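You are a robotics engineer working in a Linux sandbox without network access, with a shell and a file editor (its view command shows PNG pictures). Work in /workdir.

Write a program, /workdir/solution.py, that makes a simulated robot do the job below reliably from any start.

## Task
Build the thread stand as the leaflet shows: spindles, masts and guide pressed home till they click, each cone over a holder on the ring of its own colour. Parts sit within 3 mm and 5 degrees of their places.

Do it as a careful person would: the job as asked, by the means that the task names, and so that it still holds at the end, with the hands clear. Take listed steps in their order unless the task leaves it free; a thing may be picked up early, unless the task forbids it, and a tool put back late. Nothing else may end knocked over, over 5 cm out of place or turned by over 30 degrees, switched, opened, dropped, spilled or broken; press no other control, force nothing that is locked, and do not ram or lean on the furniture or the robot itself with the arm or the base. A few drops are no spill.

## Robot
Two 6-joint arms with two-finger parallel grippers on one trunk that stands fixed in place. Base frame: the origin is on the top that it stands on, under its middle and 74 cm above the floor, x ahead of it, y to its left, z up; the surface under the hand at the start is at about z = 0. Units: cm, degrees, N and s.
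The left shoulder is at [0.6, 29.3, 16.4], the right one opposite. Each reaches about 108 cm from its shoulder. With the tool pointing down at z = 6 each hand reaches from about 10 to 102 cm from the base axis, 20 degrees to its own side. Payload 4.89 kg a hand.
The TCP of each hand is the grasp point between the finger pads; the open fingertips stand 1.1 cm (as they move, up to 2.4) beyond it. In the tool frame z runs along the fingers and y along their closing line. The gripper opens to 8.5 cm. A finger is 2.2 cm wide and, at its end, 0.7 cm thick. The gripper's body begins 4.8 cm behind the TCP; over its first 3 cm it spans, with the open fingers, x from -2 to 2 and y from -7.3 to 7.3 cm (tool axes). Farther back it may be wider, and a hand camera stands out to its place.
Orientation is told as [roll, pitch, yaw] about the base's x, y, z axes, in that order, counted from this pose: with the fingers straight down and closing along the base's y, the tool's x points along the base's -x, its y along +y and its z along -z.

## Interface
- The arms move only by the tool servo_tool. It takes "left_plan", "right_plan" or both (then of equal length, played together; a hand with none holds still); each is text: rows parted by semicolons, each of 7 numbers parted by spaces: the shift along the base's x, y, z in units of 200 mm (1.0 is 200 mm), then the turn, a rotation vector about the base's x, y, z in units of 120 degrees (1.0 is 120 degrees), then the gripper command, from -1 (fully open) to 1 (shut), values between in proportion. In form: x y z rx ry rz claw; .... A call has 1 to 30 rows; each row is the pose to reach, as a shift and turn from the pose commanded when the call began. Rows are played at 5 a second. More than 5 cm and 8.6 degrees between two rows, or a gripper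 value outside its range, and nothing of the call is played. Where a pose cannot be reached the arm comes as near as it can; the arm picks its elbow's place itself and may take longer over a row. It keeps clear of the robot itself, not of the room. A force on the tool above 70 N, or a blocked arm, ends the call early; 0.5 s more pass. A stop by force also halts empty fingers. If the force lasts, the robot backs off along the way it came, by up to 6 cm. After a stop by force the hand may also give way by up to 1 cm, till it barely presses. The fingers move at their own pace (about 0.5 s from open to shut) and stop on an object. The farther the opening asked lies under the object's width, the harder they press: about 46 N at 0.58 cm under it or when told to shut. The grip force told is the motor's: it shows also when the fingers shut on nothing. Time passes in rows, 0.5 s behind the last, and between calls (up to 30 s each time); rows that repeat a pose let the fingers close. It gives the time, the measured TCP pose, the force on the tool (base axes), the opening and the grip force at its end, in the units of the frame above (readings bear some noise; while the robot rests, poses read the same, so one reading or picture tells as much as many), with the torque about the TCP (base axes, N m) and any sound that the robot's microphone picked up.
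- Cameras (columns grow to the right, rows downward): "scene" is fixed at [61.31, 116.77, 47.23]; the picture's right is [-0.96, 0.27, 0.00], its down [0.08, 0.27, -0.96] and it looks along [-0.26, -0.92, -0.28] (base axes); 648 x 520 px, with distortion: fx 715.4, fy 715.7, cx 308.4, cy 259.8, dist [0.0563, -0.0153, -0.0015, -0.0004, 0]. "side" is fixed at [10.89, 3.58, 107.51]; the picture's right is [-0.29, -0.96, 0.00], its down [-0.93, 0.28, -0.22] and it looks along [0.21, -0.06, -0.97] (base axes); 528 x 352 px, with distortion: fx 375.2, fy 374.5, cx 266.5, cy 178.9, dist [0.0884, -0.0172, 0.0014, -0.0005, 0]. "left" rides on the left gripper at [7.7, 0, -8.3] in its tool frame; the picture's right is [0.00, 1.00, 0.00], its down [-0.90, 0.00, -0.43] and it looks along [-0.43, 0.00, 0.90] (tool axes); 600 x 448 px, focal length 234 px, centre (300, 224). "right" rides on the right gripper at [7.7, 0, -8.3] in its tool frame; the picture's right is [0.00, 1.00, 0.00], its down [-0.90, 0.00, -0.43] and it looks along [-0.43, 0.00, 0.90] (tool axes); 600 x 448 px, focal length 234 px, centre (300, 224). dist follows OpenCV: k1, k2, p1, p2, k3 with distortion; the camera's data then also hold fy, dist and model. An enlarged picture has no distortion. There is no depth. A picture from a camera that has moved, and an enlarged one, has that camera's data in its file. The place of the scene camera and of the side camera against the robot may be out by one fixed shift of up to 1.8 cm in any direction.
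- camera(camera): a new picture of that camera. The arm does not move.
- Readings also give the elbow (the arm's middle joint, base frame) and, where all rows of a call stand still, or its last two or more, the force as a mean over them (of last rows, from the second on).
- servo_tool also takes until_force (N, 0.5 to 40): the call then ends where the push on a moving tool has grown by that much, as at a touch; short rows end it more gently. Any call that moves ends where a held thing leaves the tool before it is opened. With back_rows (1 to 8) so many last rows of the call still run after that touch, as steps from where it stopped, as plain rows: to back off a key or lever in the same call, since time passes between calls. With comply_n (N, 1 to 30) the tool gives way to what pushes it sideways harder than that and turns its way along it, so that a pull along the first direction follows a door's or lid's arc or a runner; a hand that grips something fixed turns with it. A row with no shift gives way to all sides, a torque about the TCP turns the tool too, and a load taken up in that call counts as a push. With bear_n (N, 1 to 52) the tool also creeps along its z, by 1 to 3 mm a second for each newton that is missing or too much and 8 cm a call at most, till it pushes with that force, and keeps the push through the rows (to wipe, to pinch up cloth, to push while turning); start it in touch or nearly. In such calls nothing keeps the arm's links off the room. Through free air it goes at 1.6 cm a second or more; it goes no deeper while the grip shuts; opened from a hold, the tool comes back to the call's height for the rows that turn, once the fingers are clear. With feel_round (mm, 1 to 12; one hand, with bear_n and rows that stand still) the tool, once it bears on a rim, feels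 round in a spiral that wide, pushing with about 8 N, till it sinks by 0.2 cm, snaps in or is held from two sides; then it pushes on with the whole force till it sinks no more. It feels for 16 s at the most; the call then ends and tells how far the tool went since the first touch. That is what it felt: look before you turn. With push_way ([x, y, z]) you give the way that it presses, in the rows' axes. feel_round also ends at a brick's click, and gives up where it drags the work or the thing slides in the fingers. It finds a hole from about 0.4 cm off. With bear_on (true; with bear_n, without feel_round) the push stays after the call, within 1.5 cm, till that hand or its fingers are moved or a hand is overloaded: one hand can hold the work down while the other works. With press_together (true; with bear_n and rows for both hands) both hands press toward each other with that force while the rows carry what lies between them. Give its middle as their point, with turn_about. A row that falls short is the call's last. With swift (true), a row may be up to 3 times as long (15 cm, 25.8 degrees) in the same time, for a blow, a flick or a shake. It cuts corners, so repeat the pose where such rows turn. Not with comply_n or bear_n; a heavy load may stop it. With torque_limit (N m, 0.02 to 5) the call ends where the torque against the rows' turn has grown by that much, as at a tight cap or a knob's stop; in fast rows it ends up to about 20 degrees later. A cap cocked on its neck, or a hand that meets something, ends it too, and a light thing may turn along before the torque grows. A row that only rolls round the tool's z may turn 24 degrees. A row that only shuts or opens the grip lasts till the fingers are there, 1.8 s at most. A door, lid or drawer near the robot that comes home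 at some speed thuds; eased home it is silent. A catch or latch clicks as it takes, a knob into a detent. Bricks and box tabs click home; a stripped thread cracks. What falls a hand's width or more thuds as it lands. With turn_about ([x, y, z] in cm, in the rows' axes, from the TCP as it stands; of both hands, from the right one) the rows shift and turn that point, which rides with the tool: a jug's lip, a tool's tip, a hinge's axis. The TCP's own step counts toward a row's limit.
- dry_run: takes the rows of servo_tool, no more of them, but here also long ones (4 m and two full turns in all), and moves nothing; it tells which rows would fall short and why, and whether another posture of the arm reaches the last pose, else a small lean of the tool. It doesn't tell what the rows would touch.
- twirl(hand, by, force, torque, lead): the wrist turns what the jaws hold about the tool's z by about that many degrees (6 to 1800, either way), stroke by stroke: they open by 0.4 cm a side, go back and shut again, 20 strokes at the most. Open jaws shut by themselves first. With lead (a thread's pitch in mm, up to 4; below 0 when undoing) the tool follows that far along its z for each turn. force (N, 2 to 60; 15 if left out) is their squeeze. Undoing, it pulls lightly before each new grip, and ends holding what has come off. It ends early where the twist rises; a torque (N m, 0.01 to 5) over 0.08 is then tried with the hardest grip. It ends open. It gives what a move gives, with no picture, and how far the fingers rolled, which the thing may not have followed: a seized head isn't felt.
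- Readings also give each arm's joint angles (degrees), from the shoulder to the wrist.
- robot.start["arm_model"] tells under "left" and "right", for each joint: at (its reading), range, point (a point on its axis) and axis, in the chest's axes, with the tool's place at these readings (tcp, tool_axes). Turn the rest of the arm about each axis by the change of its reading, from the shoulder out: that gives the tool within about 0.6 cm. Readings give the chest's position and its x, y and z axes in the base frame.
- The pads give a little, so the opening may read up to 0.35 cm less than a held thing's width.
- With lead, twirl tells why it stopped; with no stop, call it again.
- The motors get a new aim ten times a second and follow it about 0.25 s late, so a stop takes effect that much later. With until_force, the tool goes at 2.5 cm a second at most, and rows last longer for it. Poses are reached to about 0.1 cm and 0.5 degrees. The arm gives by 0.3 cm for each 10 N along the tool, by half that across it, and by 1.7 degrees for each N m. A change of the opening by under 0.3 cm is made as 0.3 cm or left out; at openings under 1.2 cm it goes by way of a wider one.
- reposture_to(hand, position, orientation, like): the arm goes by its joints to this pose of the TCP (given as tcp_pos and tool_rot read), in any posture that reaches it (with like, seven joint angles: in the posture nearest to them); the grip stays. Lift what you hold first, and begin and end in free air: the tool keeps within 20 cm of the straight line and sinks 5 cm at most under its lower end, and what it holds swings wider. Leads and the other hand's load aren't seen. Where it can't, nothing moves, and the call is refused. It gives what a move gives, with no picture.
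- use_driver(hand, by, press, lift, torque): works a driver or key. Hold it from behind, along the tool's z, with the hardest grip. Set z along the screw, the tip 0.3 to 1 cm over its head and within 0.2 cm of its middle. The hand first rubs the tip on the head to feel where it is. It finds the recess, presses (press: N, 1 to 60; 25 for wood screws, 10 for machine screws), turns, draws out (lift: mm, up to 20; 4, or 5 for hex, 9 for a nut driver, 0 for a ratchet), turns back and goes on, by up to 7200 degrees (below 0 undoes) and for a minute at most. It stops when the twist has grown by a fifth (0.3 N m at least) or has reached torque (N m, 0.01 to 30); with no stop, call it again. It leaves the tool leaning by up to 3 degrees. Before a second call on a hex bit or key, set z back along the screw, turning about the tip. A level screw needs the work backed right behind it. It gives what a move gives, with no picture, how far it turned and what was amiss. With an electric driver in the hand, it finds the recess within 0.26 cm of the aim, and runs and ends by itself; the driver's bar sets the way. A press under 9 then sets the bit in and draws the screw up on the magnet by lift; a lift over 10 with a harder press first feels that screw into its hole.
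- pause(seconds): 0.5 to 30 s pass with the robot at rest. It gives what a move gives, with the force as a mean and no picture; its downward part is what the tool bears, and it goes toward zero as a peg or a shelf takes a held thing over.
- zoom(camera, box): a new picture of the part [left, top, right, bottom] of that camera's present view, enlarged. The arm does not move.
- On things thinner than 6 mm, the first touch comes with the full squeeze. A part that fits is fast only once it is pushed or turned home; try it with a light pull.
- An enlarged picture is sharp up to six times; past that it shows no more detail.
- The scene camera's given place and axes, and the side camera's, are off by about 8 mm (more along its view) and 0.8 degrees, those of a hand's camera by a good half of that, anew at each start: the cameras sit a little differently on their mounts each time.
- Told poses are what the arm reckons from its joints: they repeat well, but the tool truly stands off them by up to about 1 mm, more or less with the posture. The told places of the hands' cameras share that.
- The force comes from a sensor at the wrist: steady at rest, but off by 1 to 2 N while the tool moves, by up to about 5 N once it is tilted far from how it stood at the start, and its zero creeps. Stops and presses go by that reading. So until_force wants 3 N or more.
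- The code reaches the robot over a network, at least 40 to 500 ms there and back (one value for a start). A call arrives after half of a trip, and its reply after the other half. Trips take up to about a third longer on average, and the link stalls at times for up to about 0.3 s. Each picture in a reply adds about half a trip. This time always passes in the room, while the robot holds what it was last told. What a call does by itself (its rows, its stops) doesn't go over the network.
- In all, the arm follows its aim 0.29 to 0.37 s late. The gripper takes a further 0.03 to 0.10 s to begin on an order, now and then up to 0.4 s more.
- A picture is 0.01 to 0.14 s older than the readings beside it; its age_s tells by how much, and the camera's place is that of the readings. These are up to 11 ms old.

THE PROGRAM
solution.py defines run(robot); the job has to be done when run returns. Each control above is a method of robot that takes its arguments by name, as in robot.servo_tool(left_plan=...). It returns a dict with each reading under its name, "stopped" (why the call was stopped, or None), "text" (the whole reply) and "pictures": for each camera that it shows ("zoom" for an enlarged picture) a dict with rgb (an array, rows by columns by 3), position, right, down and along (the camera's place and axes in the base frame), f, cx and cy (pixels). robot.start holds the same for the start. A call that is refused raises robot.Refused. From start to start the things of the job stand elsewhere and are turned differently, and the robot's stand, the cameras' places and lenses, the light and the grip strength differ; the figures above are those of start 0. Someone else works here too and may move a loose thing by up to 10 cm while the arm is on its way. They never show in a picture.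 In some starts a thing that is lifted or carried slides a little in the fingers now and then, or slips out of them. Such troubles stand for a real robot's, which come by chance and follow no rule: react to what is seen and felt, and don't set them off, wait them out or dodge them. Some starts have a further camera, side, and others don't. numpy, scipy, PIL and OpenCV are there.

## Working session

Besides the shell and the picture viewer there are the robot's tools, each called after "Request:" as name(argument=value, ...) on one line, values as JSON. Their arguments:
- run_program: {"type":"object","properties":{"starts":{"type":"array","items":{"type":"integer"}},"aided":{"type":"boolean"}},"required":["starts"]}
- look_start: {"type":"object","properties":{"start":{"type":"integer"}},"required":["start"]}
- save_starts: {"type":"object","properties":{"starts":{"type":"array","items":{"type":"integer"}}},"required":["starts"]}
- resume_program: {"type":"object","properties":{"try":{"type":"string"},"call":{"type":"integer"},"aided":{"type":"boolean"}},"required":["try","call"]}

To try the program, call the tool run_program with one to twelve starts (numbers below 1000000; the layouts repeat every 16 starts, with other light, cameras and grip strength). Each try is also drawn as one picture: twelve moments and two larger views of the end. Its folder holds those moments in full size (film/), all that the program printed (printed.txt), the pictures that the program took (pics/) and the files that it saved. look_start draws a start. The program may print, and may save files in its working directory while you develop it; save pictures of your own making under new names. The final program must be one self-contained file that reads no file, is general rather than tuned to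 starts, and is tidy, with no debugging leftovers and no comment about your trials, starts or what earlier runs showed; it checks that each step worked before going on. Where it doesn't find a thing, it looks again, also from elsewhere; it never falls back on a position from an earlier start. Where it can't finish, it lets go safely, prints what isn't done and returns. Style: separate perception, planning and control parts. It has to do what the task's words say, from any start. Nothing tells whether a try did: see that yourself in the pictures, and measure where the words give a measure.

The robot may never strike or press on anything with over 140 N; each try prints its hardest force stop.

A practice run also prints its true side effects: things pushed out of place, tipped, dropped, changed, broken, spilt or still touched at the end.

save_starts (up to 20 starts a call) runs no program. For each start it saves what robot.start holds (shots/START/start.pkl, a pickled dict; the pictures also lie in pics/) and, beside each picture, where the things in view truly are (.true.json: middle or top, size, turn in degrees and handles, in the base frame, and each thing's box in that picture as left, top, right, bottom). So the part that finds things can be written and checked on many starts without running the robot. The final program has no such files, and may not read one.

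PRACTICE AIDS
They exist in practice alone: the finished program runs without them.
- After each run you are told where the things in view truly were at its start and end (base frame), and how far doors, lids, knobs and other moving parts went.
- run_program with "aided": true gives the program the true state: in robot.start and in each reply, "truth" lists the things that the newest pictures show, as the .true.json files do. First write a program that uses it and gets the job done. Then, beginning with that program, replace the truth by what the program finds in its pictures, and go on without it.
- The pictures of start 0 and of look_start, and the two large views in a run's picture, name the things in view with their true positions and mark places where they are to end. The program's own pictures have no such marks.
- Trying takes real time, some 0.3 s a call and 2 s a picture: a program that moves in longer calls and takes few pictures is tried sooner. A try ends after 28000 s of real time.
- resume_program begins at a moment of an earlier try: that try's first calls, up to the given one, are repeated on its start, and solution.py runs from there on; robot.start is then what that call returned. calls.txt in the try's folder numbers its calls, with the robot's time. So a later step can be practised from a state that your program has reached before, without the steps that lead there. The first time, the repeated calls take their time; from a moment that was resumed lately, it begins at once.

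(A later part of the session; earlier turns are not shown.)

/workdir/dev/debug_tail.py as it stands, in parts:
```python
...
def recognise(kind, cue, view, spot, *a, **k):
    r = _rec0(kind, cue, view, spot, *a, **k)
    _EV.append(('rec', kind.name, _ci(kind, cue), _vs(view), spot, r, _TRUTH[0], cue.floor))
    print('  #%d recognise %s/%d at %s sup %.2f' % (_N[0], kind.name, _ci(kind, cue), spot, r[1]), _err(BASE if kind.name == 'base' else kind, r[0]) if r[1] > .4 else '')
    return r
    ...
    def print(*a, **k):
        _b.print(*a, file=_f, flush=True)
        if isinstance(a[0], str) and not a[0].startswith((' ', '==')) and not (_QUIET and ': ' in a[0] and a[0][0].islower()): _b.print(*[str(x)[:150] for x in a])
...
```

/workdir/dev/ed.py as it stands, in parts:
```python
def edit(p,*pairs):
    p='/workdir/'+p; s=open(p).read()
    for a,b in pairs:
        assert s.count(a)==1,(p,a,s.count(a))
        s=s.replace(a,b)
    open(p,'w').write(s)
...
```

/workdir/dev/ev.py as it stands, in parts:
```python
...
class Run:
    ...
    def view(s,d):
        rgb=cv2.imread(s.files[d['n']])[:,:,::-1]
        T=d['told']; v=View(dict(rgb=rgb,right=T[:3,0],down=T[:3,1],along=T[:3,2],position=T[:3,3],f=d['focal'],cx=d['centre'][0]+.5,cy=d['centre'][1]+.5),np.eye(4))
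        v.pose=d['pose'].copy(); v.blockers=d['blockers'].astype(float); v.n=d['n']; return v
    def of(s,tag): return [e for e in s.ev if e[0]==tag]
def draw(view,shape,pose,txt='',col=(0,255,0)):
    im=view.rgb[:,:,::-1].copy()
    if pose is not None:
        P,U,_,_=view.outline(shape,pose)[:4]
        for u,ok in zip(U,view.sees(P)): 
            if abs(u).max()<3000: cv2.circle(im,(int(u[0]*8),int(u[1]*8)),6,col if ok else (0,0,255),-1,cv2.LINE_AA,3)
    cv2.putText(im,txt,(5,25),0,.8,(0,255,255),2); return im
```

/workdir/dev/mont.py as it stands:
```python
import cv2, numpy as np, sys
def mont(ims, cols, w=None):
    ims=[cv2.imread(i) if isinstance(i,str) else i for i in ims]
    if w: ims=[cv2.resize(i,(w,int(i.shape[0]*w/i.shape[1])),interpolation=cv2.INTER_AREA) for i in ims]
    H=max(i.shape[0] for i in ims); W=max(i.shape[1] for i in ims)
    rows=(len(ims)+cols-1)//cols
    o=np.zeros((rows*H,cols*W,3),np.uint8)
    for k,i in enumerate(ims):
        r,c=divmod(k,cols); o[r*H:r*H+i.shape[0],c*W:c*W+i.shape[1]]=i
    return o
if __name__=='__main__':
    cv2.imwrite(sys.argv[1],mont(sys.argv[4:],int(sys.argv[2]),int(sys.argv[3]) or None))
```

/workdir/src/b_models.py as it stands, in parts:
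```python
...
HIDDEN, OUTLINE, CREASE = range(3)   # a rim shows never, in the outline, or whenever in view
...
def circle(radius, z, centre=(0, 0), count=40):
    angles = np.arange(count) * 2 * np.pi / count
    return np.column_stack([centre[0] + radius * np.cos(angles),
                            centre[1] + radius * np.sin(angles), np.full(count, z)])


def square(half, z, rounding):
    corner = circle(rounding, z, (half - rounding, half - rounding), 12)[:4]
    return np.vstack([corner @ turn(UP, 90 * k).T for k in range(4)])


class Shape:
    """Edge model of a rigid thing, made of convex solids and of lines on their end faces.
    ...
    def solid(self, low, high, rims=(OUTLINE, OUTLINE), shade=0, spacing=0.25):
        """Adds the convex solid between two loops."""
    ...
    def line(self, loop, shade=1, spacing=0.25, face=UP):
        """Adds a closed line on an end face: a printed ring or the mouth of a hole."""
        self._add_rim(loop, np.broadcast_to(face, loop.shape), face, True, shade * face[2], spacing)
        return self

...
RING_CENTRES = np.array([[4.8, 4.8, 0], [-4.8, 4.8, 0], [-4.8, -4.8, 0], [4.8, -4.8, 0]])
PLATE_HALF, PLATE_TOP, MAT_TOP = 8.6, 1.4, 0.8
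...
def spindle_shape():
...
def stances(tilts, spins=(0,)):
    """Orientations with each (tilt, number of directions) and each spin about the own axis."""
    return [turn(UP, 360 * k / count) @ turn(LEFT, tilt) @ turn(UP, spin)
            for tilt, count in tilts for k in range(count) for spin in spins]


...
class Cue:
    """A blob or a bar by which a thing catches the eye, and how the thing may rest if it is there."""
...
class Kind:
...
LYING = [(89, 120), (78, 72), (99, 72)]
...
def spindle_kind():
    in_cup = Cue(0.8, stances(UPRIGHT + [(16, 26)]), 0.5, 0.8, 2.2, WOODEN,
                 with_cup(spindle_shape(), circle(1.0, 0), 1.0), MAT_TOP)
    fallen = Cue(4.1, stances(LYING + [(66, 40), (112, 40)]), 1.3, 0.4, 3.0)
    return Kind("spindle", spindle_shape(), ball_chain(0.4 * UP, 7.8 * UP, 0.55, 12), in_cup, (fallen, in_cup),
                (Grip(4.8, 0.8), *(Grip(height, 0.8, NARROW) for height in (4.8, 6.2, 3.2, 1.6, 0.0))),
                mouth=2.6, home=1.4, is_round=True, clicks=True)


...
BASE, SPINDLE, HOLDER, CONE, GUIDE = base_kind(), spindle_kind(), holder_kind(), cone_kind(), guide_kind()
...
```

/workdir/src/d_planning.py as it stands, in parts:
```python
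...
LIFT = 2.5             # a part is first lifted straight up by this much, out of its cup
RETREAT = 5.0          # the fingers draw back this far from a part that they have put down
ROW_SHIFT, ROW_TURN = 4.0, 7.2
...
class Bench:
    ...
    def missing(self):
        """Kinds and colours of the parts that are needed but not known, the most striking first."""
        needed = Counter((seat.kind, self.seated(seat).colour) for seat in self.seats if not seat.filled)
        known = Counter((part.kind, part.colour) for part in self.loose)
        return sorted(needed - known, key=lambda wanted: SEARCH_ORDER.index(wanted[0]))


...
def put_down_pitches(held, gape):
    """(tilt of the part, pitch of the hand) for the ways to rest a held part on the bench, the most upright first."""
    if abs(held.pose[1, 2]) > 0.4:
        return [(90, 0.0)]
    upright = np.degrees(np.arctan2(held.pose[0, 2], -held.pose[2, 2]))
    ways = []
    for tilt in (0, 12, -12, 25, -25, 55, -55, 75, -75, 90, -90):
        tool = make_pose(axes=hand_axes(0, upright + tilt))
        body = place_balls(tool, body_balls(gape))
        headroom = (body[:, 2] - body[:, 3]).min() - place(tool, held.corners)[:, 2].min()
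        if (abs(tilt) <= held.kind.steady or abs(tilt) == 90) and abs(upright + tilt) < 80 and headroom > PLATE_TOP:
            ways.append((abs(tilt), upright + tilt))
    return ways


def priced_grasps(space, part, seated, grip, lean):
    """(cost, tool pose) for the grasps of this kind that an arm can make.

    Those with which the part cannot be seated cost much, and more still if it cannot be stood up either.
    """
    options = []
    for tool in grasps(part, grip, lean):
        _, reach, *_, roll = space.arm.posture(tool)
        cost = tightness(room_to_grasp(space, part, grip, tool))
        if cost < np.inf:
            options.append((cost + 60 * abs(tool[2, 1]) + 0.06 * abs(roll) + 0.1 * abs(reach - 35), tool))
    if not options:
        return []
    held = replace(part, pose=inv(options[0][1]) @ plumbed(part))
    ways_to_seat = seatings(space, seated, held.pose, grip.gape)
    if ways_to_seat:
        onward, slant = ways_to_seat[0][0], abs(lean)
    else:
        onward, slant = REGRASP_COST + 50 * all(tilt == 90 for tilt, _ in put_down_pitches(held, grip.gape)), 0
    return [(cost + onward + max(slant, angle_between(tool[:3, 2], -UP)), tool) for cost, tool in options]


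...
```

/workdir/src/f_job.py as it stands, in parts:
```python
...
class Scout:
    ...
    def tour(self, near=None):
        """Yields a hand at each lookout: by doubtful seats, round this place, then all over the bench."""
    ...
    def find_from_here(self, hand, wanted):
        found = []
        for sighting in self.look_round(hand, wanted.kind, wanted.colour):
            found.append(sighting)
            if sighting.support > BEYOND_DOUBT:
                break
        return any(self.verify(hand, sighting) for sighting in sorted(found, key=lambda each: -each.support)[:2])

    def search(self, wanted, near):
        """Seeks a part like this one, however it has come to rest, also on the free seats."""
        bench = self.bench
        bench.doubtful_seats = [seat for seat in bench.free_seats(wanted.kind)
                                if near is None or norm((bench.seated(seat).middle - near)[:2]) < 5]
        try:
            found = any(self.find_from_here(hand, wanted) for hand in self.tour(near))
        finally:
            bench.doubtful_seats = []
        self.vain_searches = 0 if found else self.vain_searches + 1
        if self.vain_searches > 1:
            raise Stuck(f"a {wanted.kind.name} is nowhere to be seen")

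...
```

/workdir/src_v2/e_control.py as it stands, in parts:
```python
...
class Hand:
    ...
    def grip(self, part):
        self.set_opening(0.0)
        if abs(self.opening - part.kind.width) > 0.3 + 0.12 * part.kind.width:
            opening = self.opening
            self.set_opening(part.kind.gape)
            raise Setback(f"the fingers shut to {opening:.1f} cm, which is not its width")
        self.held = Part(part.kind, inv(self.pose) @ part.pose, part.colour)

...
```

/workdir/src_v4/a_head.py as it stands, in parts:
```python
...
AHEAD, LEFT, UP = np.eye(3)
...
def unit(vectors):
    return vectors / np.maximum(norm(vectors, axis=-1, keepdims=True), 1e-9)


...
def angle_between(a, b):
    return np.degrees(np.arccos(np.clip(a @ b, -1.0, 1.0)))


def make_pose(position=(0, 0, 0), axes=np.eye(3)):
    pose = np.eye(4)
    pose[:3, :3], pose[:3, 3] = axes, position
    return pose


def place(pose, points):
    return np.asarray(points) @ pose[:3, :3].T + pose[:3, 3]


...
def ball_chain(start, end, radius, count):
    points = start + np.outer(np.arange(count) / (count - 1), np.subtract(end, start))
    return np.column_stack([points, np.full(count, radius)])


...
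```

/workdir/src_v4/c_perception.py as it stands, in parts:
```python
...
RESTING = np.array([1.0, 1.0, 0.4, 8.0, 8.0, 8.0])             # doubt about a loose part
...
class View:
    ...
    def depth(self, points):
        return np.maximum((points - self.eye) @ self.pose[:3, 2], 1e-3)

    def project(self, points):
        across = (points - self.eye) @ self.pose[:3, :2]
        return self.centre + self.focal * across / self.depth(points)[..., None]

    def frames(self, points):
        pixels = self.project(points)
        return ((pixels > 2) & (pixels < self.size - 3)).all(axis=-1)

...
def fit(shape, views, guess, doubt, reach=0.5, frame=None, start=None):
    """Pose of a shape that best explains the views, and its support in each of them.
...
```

```bash
cd /workdir && ls; ls dev; cat dev/show.sh; cat dev/mk.sh; source dev/show.sh; show 015_start52 725 860 | cut -c1-200 | head -150
```

```text
dev
pics
runs
shots
solution.py
src
src_v1
src_v2
src_v3
src_v4
start0
a.png
b.png
c.png
debug_tail.py
dry.npy
ed.py
eng0.py
ev.py
g1.png
g2.png
g3.png
g4.png
g5.png
g_base.png
geo.py
geo2.py
geo3.py
lib0.py
mk.sh
mont.py
mt0.pkl
none.txt
o1.txt
o2.txt
q1.py
q2.py
q3.py
q4.py
q5.py
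q6.py
q7.py
r1.py
r2.py
r3.py
r4.py
r5.py
r5_0.pkl
r5_1.pkl
r5s.py
r6.py
s1.py
show.sh
sum.py
t1.py
t2.py
t3.py
t4.py
t5.py
t6.py
t7.py
t8.py
tail_data.py
tail_drop.py
tail_drop2.py
tail_dry.py
tail_survey.py
u1.py
u2.py
u3.py
u4.py
u5.py
u6.py
u7.py
u8.py
u8_0.pkl
u8_1.pkl
u8s.py
u9.py
v1.py
v2.py
v3.py
show () 
{ 
    awk -v a=$2 -v b=$3 '{ if (match($0,/#[0-9]+/)) n=substr($0,RSTART+1,RLENGTH-1)+0; if (n>=a && n<=b) print }' runs/$1/log.txt | grep -v "locate_stand" | cut -c1-230
}
#!/bin/bash
cd /workdir; cat src/[a-f]_*.py > solution.py
for f in "$@"; do cat dev/$f >> solution.py; done
python3 -c "import ast;ast.parse(open('solution.py').read())" && wc -l solution.py
  #725 measure_held spindle sup [0.76 0.67] moved [ 0.    0.08  0.    0.45  0.07 -0.44] [36.28 -6.4   9.72] tilt 0.4 ERR [-0.02  0.1   0.02] true tilt 0 cpu 0.1
    #728 right {'until_force': 5} stop [38.44, -6.21, 8.32] F [-1.0, 0.9, 2.5] op 0.8 
    #729 right {'until_force': 12} stop [38.48, -6.25, 8.2] F [-1.5, 0.5, 2.8] op 0.8 {'heard': 'snap'}
  RECOVERED spindle
== spindle on the yellow ring  (#731 t=963 real=1678)
  #737 recognise spindle/9 at [45.75 -5.64  1.37] sup 0.14 
  #739 recognise spindle/1 at [29.04 14.4   0.77] sup 0.10 
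  #740 recognise spindle/1 at [53.58 -2.1   0.77] sup 0.10 
  #741 recognise spindle/1 at [32.13  5.42  1.67] sup 0.16 
  #742 recognise spindle/1 at [-0.24 12.96  0.77] sup 0.29 
  #743 recognise spindle/1 at [43.62 -2.45  1.67] sup 0.18 
  #744 recognise spindle/1 at [43.42 -0.23  1.67] sup 0.22 
  #745 recognise spindle/0 at [37.2 11.4  2. ] sup 0.02 
  #746 recognise spindle/0 at [55.8 13.6  2. ] sup 0.12 
  #747 recognise spindle/0 at [32.6 11.8  2. ] sup 0.00 
  #749 recognise spindle/1 at [11.31 64.72  0.77] sup 0.15 
  #750 recognise spindle/1 at [20.59 64.93  0.77] sup 0.44 [21.01 62.81  0.97] tilt 89.1 ERR [-14.39  59.71  -4.53] true tilt 0
  #751 recognise spindle/1 at [48.02 31.31  0.77] sup 0.10 
  #752 recognise spindle/1 at [66.37 39.35  0.77] sup 0.47 [67.01 39.06  0.96] tilt 92.1 ERR [22.01 35.16 -4.54] true tilt 0
  #753 recognise spindle/1 at [62.24 21.82  0.77] sup 0.19 
  #754 recognise spindle/1 at [40.4   6.63  1.67] sup 0.45 [40.67  6.15  2.67] tilt 80.7 ERR [-4.33  2.25 -2.83] true tilt 0
  #755 recognise spindle/1 at [49.27 -3.05  1.67] sup 0.14 
  #756 recognise spindle/1 at [44.03  0.17  1.67] sup 0.27 
  #757 recognise spindle/1 at [38.98  1.18  1.67] sup 0.15 
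  #758 recognise spindle/0 at [36.2 55.4  2. ] sup 0.28 
  #759 recognise spindle/0 at [65.8 35.4  2. ] sup 0.23 
  #760 recognise spindle/0 at [65.6 32.6  2. ] sup 0.14 
  #764 recognise spindle/1 at [67.01 39.06  0.96] sup 0.14 
  #764 triangulate spindle sup [0.42 0.09] [67.   39.04  0.96] tilt 92.3 ERR [22.   35.14 -4.54] true tilt 0
  #768 recognise spindle/1 at [40.67  6.15  2.67] sup 0.22 
  #768 triangulate spindle sup [0.43 0.03] [40.63  6.51  2.39] tilt 84.8 ERR [-4.37  2.61 -3.11] true tilt 0
  #772 recognise spindle/9 at [45.75 -5.64  1.37] sup 0.00 
  #774 recognise spindle/1 at [ 40.4  -14.33   0.77] sup 0.28 
  #775 recognise spindle/1 at [41.01 -0.15  1.67] sup 0.31 
  #776 recognise spindle/1 at [42.05 23.84  0.77] sup 0.06 
  #777 recognise spindle/1 at [35.86 35.6   0.77] sup 0.03 
  #778 recognise spindle/1 at [47.26 -9.23  1.67] sup 0.12 
  #779 recognise spindle/1 at [48.47  2.47  1.67] sup 0.12 
  #780 recognise spindle/0 at [ 23.6 -12.    2. ] sup 0.15 
  #781 recognise spindle/0 at [ 38. -12.   2.] sup 0.21 
  #782 recognise spindle/0 at [ 55.6 -14.6   2. ] sup 0.14 
  #784 recognise spindle/1 at [-9.12  2.79  0.77] sup 0.24 
  #785 recognise spindle/1 at [ -4.99 -22.38   0.77] sup 0.25 
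  #786 recognise spindle/1 at [ 31.12 -28.77   0.77] sup 0.37 
  #787 recognise spindle/1 at [42.62 -3.99  1.67] sup 0.15 
  #788 recognise spindle/1 at [38.59 -3.38  1.67] sup 0.28 
  #789 recognise spindle/1 at [48.87 -2.78  1.67] sup 0.19 
  #790 recognise spindle/0 at [ 34.8 -37.2   2. ] sup 0.28 
  #791 recognise spindle/0 at [21.4 -9.2  2. ] sup 0.15 
  #792 recognise spindle/0 at [17.8 -6.8  2. ] sup 0.05 
  #795 recognise spindle/9 at [45.75 -5.64  1.37] sup 0.07 
  #797 recognise spindle/1 at [ 20.   -38.71   0.77] sup 0.32 
  #798 recognise spindle/1 at [ 35.51 -20.31   0.77] sup 0.28 
  #799 recognise spindle/1 at [ 43.36 -36.43   0.77] sup 0.20 
  #800 recognise spindle/1 at [43.61 -2.56  1.67] sup 0.15 
  #801 recognise spindle/1 at [40.99 -6.19  1.67] sup 0.12 
  #802 recognise spindle/1 at [32.61 -5.63  0.77] sup 0.16 
  #803 recognise spindle/0 at [ 44.4 -14.4   2. ] sup 0.20 
  #804 recognise spindle/0 at [ 48.2 -14.4   2. ] sup 0.32 
  #805 recognise spindle/0 at [ 34.6 -39.4   2. ] sup 0.24 
  #807 recognise spindle/1 at [ 10.08 -30.03   0.77] sup 0.27 
  #808 recognise spindle/1 at [ 22.9  -60.21   0.77] sup 0.23 
  #809 recognise spindle/1 at [ 25.58 -60.41   0.77] sup 0.22 
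  #810 recognise spindle/1 at [32.82 -8.53  0.77] sup 0.17 
  #811 recognise spindle/1 at [48.66  2.48  1.67] sup 0.24 
  #812 recognise spindle/1 at [37.76 -2.97  1.67] sup 0.13 
  #813 recognise spindle/0 at [ 51.4 -19.8   2. ] sup 0.13 
  #814 recognise spindle/0 at [27.6 12.6  2. ] sup 0.09 
  #815 recognise spindle/0 at [19.6 12.8  2. ] sup 0.06 
  #818 recognise spindle/9 at [45.75 -5.64  1.37] sup 0.27 
  #820 recognise spindle/1 at [43.36 17.63  0.77] sup 0.04 
  #821 recognise spindle/1 at [47.71 22.6   0.77] sup 0.12 
  #822 recognise spindle/1 at [37.99 32.11  0.77] sup 0.11 
  #823 recognise spindle/1 at [39.02  7.29  0.77] sup 0.01 
  #824 recognise spindle/1 at [43.21  7.41  1.67] sup 0.03 
  #825 recognise spindle/0 at [46.6 44.   2. ] sup 0.18 
  #827 recognise spindle/1 at [ 45.85 -14.44   0.77] sup 0.28 
  #828 recognise spindle/1 at [42.95 28.39  0.77] sup 0.07 
  #829 recognise spindle/1 at [50.81 33.36  0.77] sup 0.10 
  #830 recognise spindle/1 at [48.66 -7.13  1.67] sup 0.12 
  #831 recognise spindle/1 at [40.18  3.77  1.67] sup 0.08 
  #832 recognise spindle/1 at [38.77 -8.94  1.67] sup 0.16 
  #833 recognise spindle/0 at [ 29.  -12.4   2. ] sup 0.08 
  #834 recognise spindle/0 at [ 33.4 -12.4   2. ] sup 0.22 
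  #835 recognise spindle/0 at [54.8 -8.8  2. ] sup 0.23 
  #838 recognise spindle/9 at [45.75 -5.64  1.37] sup 0.00 
  #840 recognise spindle/1 at [ 11.65 -36.12   0.77] sup 0.11 
  #841 recognise spindle/1 at [ 20.11 -23.31   0.77] sup 0.17 
  #842 recognise spindle/1 at [ 27.34 -33.43   0.77] sup 0.05 
  #843 recognise spindle/0 at [ -3.4 -28.    2. ] sup 0.07 
  #844 recognise spindle/0 at [ 34.4 -32.8   2. ] sup 0.24 
  #845 recognise spindle/0 at [ 34.4 -39.2   2. ] sup 0.28 
  #847 recognise spindle/1 at [  1.32 -29.92   0.77] sup 0.29 
  #848 recognise spindle/1 at [  8.75 -60.49   0.77] sup 0.14 
  #849 recognise spindle/1 at [ 28.37 -60.07   0.77] sup 0.25 
  #850 recognise spindle/1 at [34.9  -1.24  1.67] sup 0.24 
  #851 recognise spindle/1 at [32.71 -7.62  0.77] sup 0.15 
  #852 recognise spindle/1 at [32.68 -4.87  1.67] sup 0.16 
  #853 recognise spindle/0 at [ -3.4 -33.    2. ] sup 0.03 
  #854 recognise spindle/0 at [ -3.4 -27.2   2. ] sup 0.07 
  #855 recognise spindle/0 at [ 34.4 -32.8   2. ] sup 0.26 
  #858 recognise spindle/9 at [45.75 -5.64  1.37] sup 0.00 
  #860 recognise spindle/1 at [36.66 25.19  0.77] sup 0.19 
```

```bash
cd /workdir && cat dev/debug_tail.py; cat dev/tail_drop.py dev/tail_drop2.py; cat dev/ev.py; cat dev/v3.py
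```

```text
# ---------------- development wrapper ----------------
import pickle as _pk, time as _tm, traceback as _tb, sys as _sys
np.set_printoptions(suppress=True, linewidth=200, precision=2)
_QUIET = False; _EV = []; _N = [0]; _TRUTH = [None]; _T = [0.]
_NAMES = {'spindle':'spindle','cone holder':'cone holder','cone':'thread cone','thick mast':'thick mast','thin mast':'thin mast','guide':'thread guide','base':'thread stand base'}
_KINDS = {id(k.shape): k for k in (BASE,) + LEAFLET_ORDER}
_KINDS.update({id(k.at_first.in_cup): k for k in LEAFLET_ORDER if k.at_first.in_cup})
_call0 = Link.call
def _call(self, control, **a):
    r = _call0(self, control, **a); _N[0] += 1
    if 'truth' in r: _TRUTH[0] = r['truth']
    _T[0] = r.get('t', _T[0])
    _EV.append(('call', _N[0], control, a, {k: v for k, v in r.items() if k not in ('pictures', 'text', 'arm_model')}))
    if control == 'servo_tool':
        s = 'left' if 'left_plan' in a else 'right'
        ex = {k[:60]: str(v)[:110] for k, v in r.items() if k not in self.robot.start and 'joints allow' not in k and 'mean' not in k and k != 'truth' and 'as much as was asked' not in str(v)}
        if ex or len(a) > 1:
            print('    #%d' % _N[0], s, {k: v for k, v in a.items() if 'plan' not in k}, 'stop' if r['stopped'] else '', r[s + '_tcp_pos'], 'F', r[s + '_force'], 'op', r[s + '_opening'], ex or '')
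    elif 'heard' in r: print('    #%d heard' % _N[0], r['heard'])
    return r
Link.call = _call
_view0 = View.__init__
def _view(self, *a, **k):
    _view0(self, *a, **k); self.n = _N[0]
View.__init__ = _view
def _vs(v): return dict(n=v.n, told=v.told, pose=v.pose.copy(), focal=v.focal, centre=v.centre, blockers=v.blockers.astype(np.float32))
def _err(kind, pose):
    if pose is None: return ''
    m = place(pose, kind.middle if kind is not BASE else 1.8 * UP); o = '%s tilt %.1f' % (m, angle_between(pose[:3, 2], UP))
    c = [t for t in _TRUTH[0] or [] if t['name'] == _NAMES[kind.name]]
    if c:
        t = min(c, key=lambda t: norm(t['centre'] - m)); o += ' ERR %s true tilt %d' % (m - t['centre'], t['tilt'])
        if not kind.is_round: o += ' dyaw %.1f' % ((np.degrees(np.arctan2(pose[1, 0], pose[0, 0])) - t['yaw'] + 45) % 90 - 45)
    return o
_track0 = track
def track(shape, views, guess, doubt, *a, **k):
    t0 = _tm.process_time(); r = _track0(shape, views, guess, doubt, *a, **k); who = _sys._getframe(1).f_code.co_name
    if who == 'measure_on_stand': who = _sys._getframe(2).f_code.co_name
    kind = _KINDS.get(id(shape), BASE)
    _EV.append(('fit', who, kind.name, [_vs(v) for v in views], guess, doubt, a, k, r, _TRUTH[0], [s.filled for s in _B[0].bench.seats]))
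    print('  #%d %s %s sup %s moved %s' % (_N[0], who, kind.name, np.array(r[1]), twist_between(guess, r[0], guess[:3, 3])), _err(kind, r[0]), 'cpu %.1f' % (_tm.process_time() - t0))
    return r
_rec0 = recognise
def _ci(kind, cue): return next((i for i, c in enumerate((kind.at_first, *kind.astray)) if c.stances is cue.stances), 9)
def recognise(kind, cue, view, spot, *a, **k):
    r = _rec0(kind, cue, view, spot, *a, **k)
    _EV.append(('rec', kind.name, _ci(kind, cue), _vs(view), spot, r, _TRUTH[0], cue.floor))
    print('  #%d recognise %s/%d at %s sup %.2f' % (_N[0], kind.name, _ci(kind, cue), spot, r[1]), _err(BASE if kind.name == 'base' else kind, r[0]) if r[1] > .4 else '')
    return r
_tri0 = triangulate
def triangulate(part, cue, first, second):
    r = _tri0(part, cue, first, second)
    print('  #%d triangulate %s sup %s' % (_N[0], part.kind.name, np.array(r[1])), _err(part.kind, r[0])); return r
_spots0 = spots
def spots(view, kind, cue, colour=None):
    r = _spots0(view, kind, cue, colour); _EV.append(('spots', kind.name, _ci(kind, cue), colour, _vs(view), r, _TRUTH[0])); return r
_cal0 = calibrate
def calibrate(views, base):
    r = _cal0(views, base); _EV.append(('cal', [_vs(v) for v in views], base, r))
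    print('  calibrate', len(views), r[2], r[0][:3, 3], turn_vector(r[0][:3, :3]), _err(BASE, r[1])); return r
_fill0 = Builder.fill
def _fill(self, seat, *a):
    print('== %s  (#%d t=%.0f real=%.0f)' % (getattr(seat, 'name', seat), _N[0], _T[0], _tm.time() - _T0[0])); return _fill0(self, seat, *a)
Builder.fill = _fill
_B = [None]; _T0 = [0]; _binit = Builder.__init__
def _bi(self, robot): _B[0] = self; _binit(self, robot)
Builder.__init__ = _bi
_grip0 = Hand.close_on
def _grip(self, part, grip):
    print('  #%d grip' % _N[0], self.name, (grip.height, round(float(grip.play), 1), 'ASKEW' * grip.askew), 'posture', self.arm.posture(self.pose), 'in hand', place(inv(self.pose) @ part.pose, grip.height * UP), (inv(self.pose) @ part.pose)[:3, 2]); _grip0(self, part, grip)
Hand.close_on = _grip
def _verdict(robot):
    b = _B[0].bench
    if _TRUTH[0] is None or b.base is None: return
    T = robot.camera(camera='scene')['truth']; base = levelled(b.base); bad = []; worst = 0
    tb = [t for t in T if t['name'] == _NAMES['base']]
    if tb: base[:2, 3] = (np.array(tb[0]['centre'][:2]) + np.mean([t['centre'][:2] for t in T if norm(np.subtract(t['centre'], tb[0]['centre'])[:2]) < .3], 0)) / 2
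    for s in b.seats:
        m = place(base, s.offset + s.kind.middle); c = [t for t in T if t['name'] == _NAMES[s.kind.name]]
        if not c: continue
        t = min(c, key=lambda t: norm(t['centre'] - m)); d = norm(t['centre'] - m)
        if d < 3: worst = max(worst, d)
        if s.filled and (d > .27 or t['tilt'] > 4): bad.append('%s %.2f %d' % (s, d, t['tilt']))
    print('VERDICT filled %d/15 worst %.2f bad %s' % (sum(s.filled for s in b.seats), worst, bad))
_run0 = run
def run(robot):
    _T0[0] = _tm.time()
    global print
    import builtins as _b; _f = open('log.txt', 'w')
    def print(*a, **k):
        _b.print(*a, file=_f, flush=True)
        if isinstance(a[0], str) and not a[0].startswith((' ', '==')) and not (_QUIET and ': ' in a[0] and a[0][0].islower()): _b.print(*[str(x)[:150] for x in a])
    try: _run0(robot)
    except Exception: print(' ' + _tb.format_exc()); print('CRASH', _tb.format_exc()[-150:])
    _verdict(robot)
    print('END calls', _N[0], 't', _T[0], 'real %.0f' % (_tm.time() - _T0[0]))
    _pk.dump(_EV, open('ev.pkl', 'wb'))


# ---------------- deliberate drops, for practice ----------------
_RNG = [None]; _DUE = [None]; _LEFT = [0]; ATTEMPTS = 8; _PDROP = {'spindle': .5, 'cone holder': .5, 'cone': .6}
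_grip1 = Hand.close_on
def _grip2(self, part, grip):
    _grip1(self, part, grip); _DUE[0] = None
    if _LEFT[0]: _LEFT[0] -= 1; _DUE[0] = int(_RNG[0].choice([2, 3, 4, 5, 6, 8, 10, 13, 16, 20]))
Hand.close_on = _grip2
_play0 = Hand.play
def _play(self, twists, **o):
    if self.held and _DUE[0] is not None and not o:
        if _DUE[0] < len(twists):
            k, _DUE[0] = _DUE[0], None; kind = self.held.kind
            tw = (list(twists) + [twists[-1]] * 3)[:k + 2]; tw += [tw[-1]] * 2
            rows = ";".join(" ".join(f"{v:.5f}" for v in (*t[:3] / 20, *t[3:] / 120, 1 if i < k else 1 - 2 * (self.grip.width + 1.3) / 8.5)) for i, t in enumerate(tw))
            before = [t['centre'] for t in self.link.call('camera', camera='scene')['truth']]
            self.link.call('servo_tool', **{self.name + '_plan': rows})
            self.link.call('pause', seconds=2)
            T = self.link.call('camera', camera='scene')['truth']
            print('  #%d DROP' % _N[0], kind.name, 'from', self.pose[:3, 3], 'base', _B[0].bench.base[:2, 3], '->', [(t['name'], t['centre'], t['tilt']) for t in T if min(norm(np.subtract(t['centre'], c)) for c in before) > .4])
            raise Lost("it has slipped from the fingers", self.release().middle)
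        _DUE[0] -= len(twists)
    return _play0(self, twists, **o)
Hand.play = _play
_mh0 = Scout.measure_held
def _mh(self, hand):
    if _DUE[0] is not None: _DUE[0] = 0; hand.play([STILL] * 2)
    _mh0(self, hand)
Scout.measure_held = _mh
_fill1 = Builder.fill
def _fill2(self, seat):
    if _RNG[0] is None: _RNG[0] = np.random.default_rng(int(abs(self.rig.link.robot.start['pictures']['scene']['f']) * 1000) + _SEED)
    b = self.bench
    if any(s.kind is k and s.colour == seat.colour for s in _SKIPPED for k in {HOLDER: [SPINDLE], CONE: [SPINDLE, HOLDER], THIN_MAST: [THICK_MAST], GUIDE: [THICK_MAST, THIN_MAST]}.get(seat.kind, [])):
        _SKIPPED.append(seat); b.seats = [s for s in b.seats if s is not seat]; return
    _LEFT[0] = int(_RNG[0].random() < _PDROP.get(seat.kind.name, .85)); d = _LEFT[0]
    try:
        _fill1(self, seat)
        if d: print('  RECOVERED', seat.kind.name)
    except Stuck as e:
        print('FAILED', seat, e); _SKIPPED.append(seat); b.seats = [s for s in b.seats if s is not seat]
        self.withdraw(); self.lost_at = None; self.scout.vain_searches = 0
Builder.fill = _fill2
_SKIPPED = []; _SEED = 0; _QUIET = True


# ---------------- forced askew grasps and a flipped guide, for practice ----------------
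_FORCE = [False]; _go0 = grasp_options; _ao0 = askew_options; _SEED = 5
def grasp_options(space, part, seated, limit=np.inf):
    return iter(()) if _FORCE[0] and part.lies else _go0(space, part, seated, limit)
def askew_options(space, part, seated, limit):
    return (o for o in _ao0(space, part, seated, limit) if o[0] > 35 or not _FORCE[0])
_grip3 = Hand.close_on
def _grip4(self, part, grip):
    _grip3(self, part, grip)
    if grip.askew: _FORCE[0] = False
    if _DUE[0] is not None: _FORCE[0] = True
Hand.close_on = _grip4
_ch0 = Builder.choose
def _ch(self, seat):
    try: return _ch0(self, seat)
    except Setback: _FORCE[0] = False; raise
Builder.choose = _ch
_fill3 = Builder.fill; _PDROP['guide'] = 0
def _fill4(self, seat):
    global LEANS, REGRASP_COST
    if seat.kind is GUIDE:
        keep = LEANS; LEANS = [-35, -45]
        try:
            print('== flipping'); hand = self.pick(seat); held = hand.held; space = self.rig.space(hand)
            up = np.degrees(np.arctan2(held.pose[0, 2], -held.pose[2, 2])); tools = []
            for spot, roll in product(free_spots(space), (0, 80, -80, 160, -160)):
                axes = hand_axes(space.arm.posture(make_pose(spot, TOOL_DOWN))[0] + roll, -np.sign(up) * 72)
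                tool = make_pose([*(spot - axes @ held.middle)[:2], -(held.corners @ axes[2]).min()], axes)
                if space.clearance(tool, 4.4, held.balls) > 0 and space.clearance(retreat(tool), 4.4) > 0: tools.append(tool)
            part = self.put_down(hand, tools); self.bench.loose.remove(part); self.lost_at = part.middle
            print('  FLIPPED', [(t['centre'], t['tilt']) for t in self.rig.link.call('camera', camera='scene')['truth'] if 'guide' in t['name']])
        except Setback as e: print('  flip failed', e)
        LEANS = keep
    _fill3(self, seat)
Builder.fill = _fill4
import pickle,time,sys,json,glob,os
exec(''.join(open(f).read() for f in sorted(glob.glob('/workdir/src/[a-f]_*.py'))))
from mont import mont
np.set_printoptions(suppress=True,linewidth=200,precision=2)
KN={k.name:k for k in (BASE,)+LEAFLET_ORDER}
NAMES = {'spindle':'spindle','cone holder':'cone holder','cone':'thread cone','thick mast':'thick mast','thin mast':'thin mast','guide':'thread guide','base':'thread stand base'}
class Run:
    def __init__(s,n,st='*'):
        s.dir=glob.glob('/workdir/runs/%03d_start%s'%(int(n),st))[0]; s.ev=pickle.load(open(s.dir+'/ev.pkl','rb'))
        fs=sorted((f for f in glob.glob(s.dir+'/pics/*.png') if '/000_' not in f),key=lambda f:int(f.split('/')[-1].split('_')[0]))
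        s.files=dict(zip([e[1] for e in s.ev if e[0]=='call' and e[2] in('camera','zoom')],fs))
    def view(s,d):
        rgb=cv2.imread(s.files[d['n']])[:,:,::-1]
        T=d['told']; v=View(dict(rgb=rgb,right=T[:3,0],down=T[:3,1],along=T[:3,2],position=T[:3,3],f=d['focal'],cx=d['centre'][0]+.5,cy=d['centre'][1]+.5),np.eye(4))
        v.pose=d['pose'].copy(); v.blockers=d['blockers'].astype(float); v.n=d['n']; return v
    def of(s,tag): return [e for e in s.ev if e[0]==tag]
def draw(view,shape,pose,txt='',col=(0,255,0)):
    im=view.rgb[:,:,::-1].copy()
    if pose is not None:
        P,U,_,_=view.outline(shape,pose)[:4]
        for u,ok in zip(U,view.sees(P)): 
            if abs(u).max()<3000: cv2.circle(im,(int(u[0]*8),int(u[1]*8)),6,col if ok else (0,0,255),-1,cv2.LINE_AA,3)
    cv2.putText(im,txt,(5,25),0,.8,(0,255,255),2); return im
from ev import *
r=Run(15,54); ims=[]
E=[e for e in r.of('rec') if e[3]['n'] in (1160,1163)]
true=E[0][5][0]
for e in E:
    v=r.view(e[3])
    for p in (true,E[1][5][0]):
        p,s=fit(GUIDE.shape,[v],p,RESTING); im=draw(v,GUIDE.shape,p); c=v.project(place(true,GUIDE.middle)).astype(int); im=cv2.copyMakeBorder(im,200,200,200,200,0)[c[1]+50:c[1]+350,c[0]+50:c[0]+350]; ims.append(cv2.resize(im,None,fx=2,fy=2)); print(s,p[:3,3])
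cv2.imwrite('/tmp/v1.png',mont(ims,2))
```

```bash
cd /workdir && source dev/show.sh; grep -n "DROP\|==\|FAILED\|RECOVERED\|^[a-z]" runs/015_start52/log.txt | cut -c1-260 | head -50; ls runs/015_start52; 
```

```text
54:== spindle on the blue ring  (#116 t=125 real=206)
61:  #132 DROP spindle from [ 38.34 -14.82  19.77] base [40.64 -1.31] -> [('spindle', [33.0, -19.2, 5.2], 25)]
62:spindle on the blue ring: it has slipped from the fingers
349:  RECOVERED spindle
350:== spindle on the green ring  (#510 t=623 real=1172)
356:  #526 DROP spindle from [35.49  3.09 12.88] base [40.64 -1.26] -> [('spindle', [35.4, 3.1, 5.6], 0)]
357:spindle on the green ring: it has slipped from the fingers
372:  RECOVERED spindle
373:== spindle on the red ring  (#562 t=710 real=1280)
380:  #581 DROP spindle from [ 38.89 -30.1   19.74] base [40.64 -1.32] -> [('spindle', [39.6, -30.7, 1.2], 90)]
381:spindle on the red ring: it has slipped from the fingers
452:spindle on the red ring: it had to be put down for another grasp
480:  RECOVERED spindle
481:== spindle on the yellow ring  (#731 t=963 real=1678)
720:spindle on the yellow ring: it has not been found
970:FAILED spindle on the yellow ring a spindle is nowhere to be seen
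971:== cone holder on the blue ring  (#1357 t=1690 real=2963)
984:== cone holder on the green ring  (#1384 t=1731 real=3015)
991:  #1398 DROP cone holder from [29.34 -2.59 17.1 ] base [40.62 -1.25] -> [('cone holder', [25.4, -8.5, 1.6], 97)]
992:cone holder on the green ring: it has slipped from the fingers
1019:  RECOVERED cone holder
1020:== cone holder on the red ring  (#1444 t=1812 real=3108)
1026:  #1457 DROP cone holder from [  8.93 -22.18  17.11] base [40.59 -1.29] -> [('cone holder', [11.4, -20.8, 1.6], 97)]
1027:cone holder on the red ring: it has slipped from the fingers
1038:cone holder on the red ring: it had to be put down for another grasp
1054:  RECOVERED cone holder
1055:== thick mast  (#1526 t=1954 real=3244)
1062:  #1543 DROP thick mast from [42.02 -4.77 24.31] base [40.63 -1.31] -> [('thick mast', [42.9, -4.9, 2.4], 88)]
1063:thick mast: it has slipped from the fingers
1109:thick mast: it had to be put down for another grasp
1123:  RECOVERED thick mast
1124:== cone on the blue ring  (#1643 t=2134 real=3473)
1139:== cone on the green ring  (#1674 t=2184 real=3529)
1153:== cone on the red ring  (#1699 t=2223 real=3573)
1167:== thin mast  (#1724 t=2262 real=3618)
1173:  #1743 DROP thin mast from [40.74 -1.37 27.07] base [40.62 -1.31] -> [('thin mast', [40.6, -1.3, 17.4], 0)]
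1174:thin mast: it has slipped from the fingers
1188:  RECOVERED thin mast
1189:== flipping
1198:== guide  (#1800 t=2396 real=3762)
calls.txt
ev.pkl
film
film.png
log.txt
pics
printed.txt
solution.py
```

```bash
cd /workdir/dev && cat > v4.py <<'E'
from ev import *
r=Run(15,52); ims=[]
P=np.array([32.9,-19.2,4.])
for e in r.of('spots'):
    d=e[4]
    if e[2]!=1 or d['n']<132 or d['n']>1350: continue
    v=r.view(d)
    if v.frames(P):
        c=v.project(P).astype(int); s=int(8*v.focal/v.depth(P))
        im=cv2.copyMakeBorder(v.rgb[:,:,::-1],400,400,400,400,0)[c[1]+400-s:c[1]+400+s,c[0]+400-s:c[0]+400+s]
        im=cv2.resize(im,(300,300),interpolation=cv2.INTER_CUBIC); cv2.putText(im,str(d['n']),(5,25),0,.8,(0,255,255),2); ims.append((s,im))
ims=[i for s,i in sorted(ims,key=lambda x:-x[0])[:12]]
cv2.imwrite('/tmp/v1.png',mont(ims,4))
E
python3 v4.py
```

```text
(no output)
```

View /tmp/v1.png

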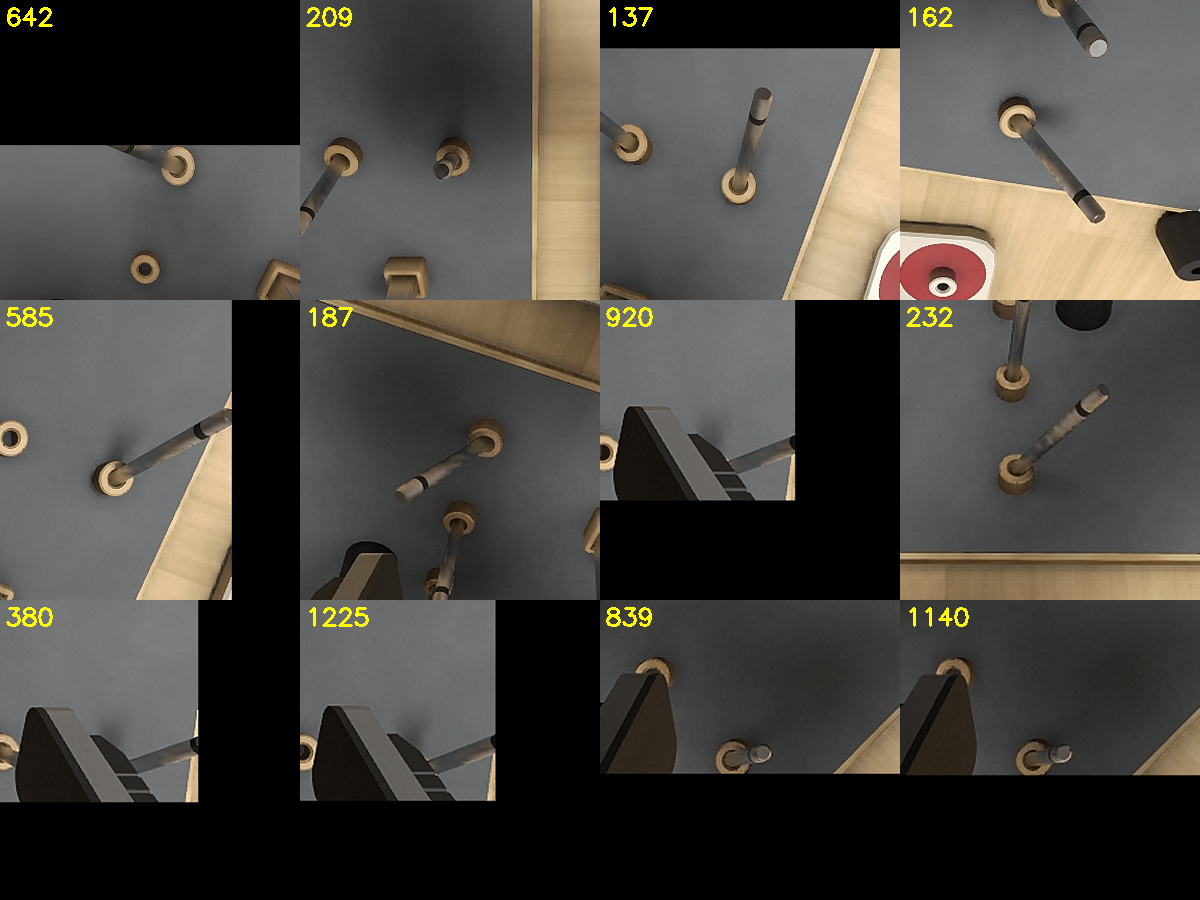

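```bash
cd /workdir && cp -r src src_v5 && python3 - <<'E'
import sys; sys.path.insert(0,'/workdir/dev')
from ed import *
edit('src/d_planning.py',
("""    if abs(held.pose[1, 2]) > 0.4:
        return [(90, 0.0)]
    upright""","""    if abs(held.pose[1, 2]) > 0.4:
        return [(90, 0.0)]
    upright"""),
("""            ways.append((abs(tilt), upright + tilt))
    return ways
""","""            ways.append((abs(tilt), upright + tilt))
    return ways or [(180, 0.0)]
"""),
("REGRASP_COST + 50 * all(tilt == 90 for tilt, _ in put_down_pitches(held, grip.gape)), 0","REGRASP_COST + 50 * (put_down_pitches(held, grip.gape)[0][0] // 90), 0"),
("RETREAT = 5.0          #","RETREAT = 10.0         #"))
edit('src/f_job.py',
("""        try:
            found = any(self.find_from_here(hand, wanted) for hand in self.tour(near))
        finally:
            bench.doubtful_seats = []
""","""        found = False
        try:
            for hand in self.tour(near):
                found |= self.find_from_here(hand, wanted)
                if (wanted.kind, wanted.colour) not in bench.missing():
                    break
        finally:
            bench.doubtful_seats = []
"""))
edit('src/b_models.py',
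("""    fallen = Cue(4.1, stances(LYING + [(66, 40), (112, 40)]), 1.3, 0.4, 3.0)
    return Kind("spindle", spindle_shape(), ball_chain(0.4 * UP, 7.8 * UP, 0.55, 12), in_cup, (fallen, in_cup),
""","""    jammed = replace(in_cup, height=0.4, stances=stances([(20, 36), (27, 48)]), in_cup=None, floor=MAT_TOP + 0.5)
    fallen = Cue(4.1, stances(LYING + [(66, 40), (112, 40)]), 1.3, 0.4, 3.0)
    return Kind("spindle", spindle_shape(), ball_chain(0.4 * UP, 7.8 * UP, 0.55, 12),
                in_cup, (fallen, in_cup, jammed),
"""))
E
cd dev; cat > v5.py <<'E'
from ev import *
r=Run(15,52); ims=[]
P=np.array([32.0,-20.3,1.8])
for e in r.of('rec'):
    d=e[3]
    if e[1]!='spindle' or d['n']<132 or d['n']>1350: continue
    if norm(e[4][:2]-P[:2])>2.5: continue
    v=r.view(d)
    pose,s=recognise(SPINDLE,SPINDLE.astray[2],v,e[4])
    print(d['n'],e[2],e[4],'old %.2f'%e[5][1],'new %.2f'%s, None if pose is None else (place(pose,SPINDLE.middle), angle_between(pose[:3,2],UP)))
    ims.append(draw(v,SPINDLE.shape,pose,'%.2f'%s))
cv2.imwrite('/tmp/v1.png',mont(ims[:6],3))
for e in r.of('spots'):
    d=e[4]
    if e[1]!='spindle' or e[2]!=0 or d['n']<132 or d['n']>300: continue
    print(d['n'], [i for i,s in enumerate(e[5]) if norm(s[:2]-P[:2])<2])
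E
python3 v5.py
```

```text
141 1 [ 30.51 -19.99   0.77] old 0.31 new 0.24 (array([ 32.81, -19.21,   5.04]), np.float64(26.93809191262311))
146 0 [ 30.8 -19.6   2. ] old 0.26 new 0.25 (array([ 32.92, -19.19,   5.13]), np.float64(28.178384725130382))
218 0 [ 34.  -19.2   2. ] old 0.25 new 0.00 None
262 0 [ 34.4 -19.8   2. ] old 0.23 new 0.82 (array([ 33.15, -19.2 ,   5.  ]), np.float64(25.331244374925973))
376 0 [ 31.6 -22.2   2. ] old 0.15 new 0.42 (array([ 31.77, -20.72,   4.85]), np.float64(25.28817594340561))
657 0 [ 31.2 -19.4   2. ] old 0.00 new 0.28 (array([ 31.68, -19.16,   5.27]), np.float64(21.297467479423123))
884 0 [ 30.6 -19.8   2. ] old 0.34 new 0.00 None
915 0 [ 31.6 -22.    2. ] old 0.14 new 0.39 (array([ 31.69, -20.62,   4.85]), np.float64(25.133354537381845))
1104 0 [ 34.4 -19.8   2. ] old 0.20 new 0.78 (array([ 33.08, -19.21,   5.01]), np.float64(26.583717977845648))
1142 1 [ 33.13 -18.35   0.77] old 0.25 new 0.17 (array([ 31.71, -18.82,   5.17]), np.float64(26.84975113648736))
1184 0 [ 30.8 -19.6   2. ] old 0.44 new 0.00 None
1200 0 [ 31.83 -19.75   1.68] old 0.15 new 0.18 (array([ 32.85, -19.77,   5.02]), np.float64(19.621305924928592))
137 [11]
147 [18]
162 []
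172 []
187 []
197 []
209 []
219 []
232 []
242 []
254 []
263 []
275 []
283 []
295 []
```

```bash
cd /workdir/dev; cat > v6.py <<'E'
from ev import *
import ev
r=Run(15,54); ims=[]
E=[e for e in r.of('rec') if e[1]=='guide' and e[3]['n']>1100 and e[5][1]>.45]
true=[e for e in E if e[3]['n']==1160][0][5][0]
print(true)
def gs(h):
    shape = (Shape()
             .solid(square(1.2, 0, 0.3), square(1.2, 2.92, 0.3), spacing=0.15)
             .solid(square(1.2, 2.92, 0.3), square(1.02, 3.14, 0.2), (HIDDEN, OUTLINE), spacing=0.15)
             .line(square(h, 0, 0.02), spacing=0.08, face=-UP))
    for centre in RING_CENTRES:
        shape.solid(circle(0.58, 1.02, centre, 16), circle(0.58, 1.24, centre, 16), (HIDDEN, CREASE),
                    spacing=0.15)
        shape.line(circle(0.58, 1.02, centre, 16), shade=0, spacing=0.15, face=-UP)
        shape.line(circle(0.245, 1.24, centre, 16), shade=0, spacing=0.2)
        shape.line(circle(0.245, 1.02, centre, 16), shade=0, spacing=0.2, face=-UP)
        spoke = make_pose(1.12 * UP, np.column_stack([np.cross(UP, unit(centre)), UP, unit(centre)]))
        shape.solid(place(spoke, circle(0.13, 1.7, count=12)), place(spoke, circle(0.13, 6.2, count=12)),
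                    (HIDDEN, HIDDEN), spacing=0.6)
    return shape
for e in E:
    v=r.view(e[3]); print(e[3]['n'],e[5][1],e[5][0][:3,3],angle_between(e[5][0][:3,2],UP))
    for h in (.4,.43,.46,.5,.55):
        p,s=fit(gs(h),[v],true,RESTING); print('   ',h,s,p[:3,3])
    p,s=fit(gs(.43),[v],true,RESTING)
    c=v.project(place(true,GUIDE.middle)).astype(int)
    for im in (v.rgb[:,:,::-1],draw(v,gs(.43),p)):
        im=cv2.copyMakeBorder(im,200,200,200,200,0)[c[1]+125:c[1]+275,c[0]+125:c[0]+275]; ims.append(cv2.resize(im,None,fx=3,fy=3,interpolation=cv2.INTER_CUBIC))
cv2.imwrite('/tmp/v1.png',mont(ims[:4],2))
E
python3 v6.py
```

```text
[[-0.64  0.77  0.   24.25]
 [ 0.77  0.64 -0.   38.13]
 [-0.    0.   -1.    3.92]
 [ 0.    0.    0.    1.  ]]
1160 0.7114714881697111 [24.25 38.13  3.92] 179.90124089292303
    0.4 (np.float64(0.7009350869458593),) [24.24 38.13  3.9 ]
    0.43 (np.float64(0.7183188231910349),) [24.24 38.13  3.9 ]
    0.46 (np.float64(0.6511963307011461),) [24.24 38.13  3.93]
    0.5 (np.float64(0.7441603416918862),) [24.25 38.13  3.94]
    0.55 (np.float64(0.7421495565558475),) [24.25 38.13  3.93]
1163 0.84250469638921 [24.2  38.14  1.62] 0.5767465579152442
    0.4 (np.float64(0.8472653365723927),) [24.2  38.14  3.97]
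    0.43 (np.float64(0.821163882591652),) [24.2  38.15  3.97]
    0.46 (np.float64(0.8125537867532802),) [24.2  38.14  3.97]
    0.5 (np.float64(0.7269117390218338),) [24.2  38.15  3.97]
    0.55 (np.float64(0.8105832996289515),) [24.2  38.14  3.97]
```

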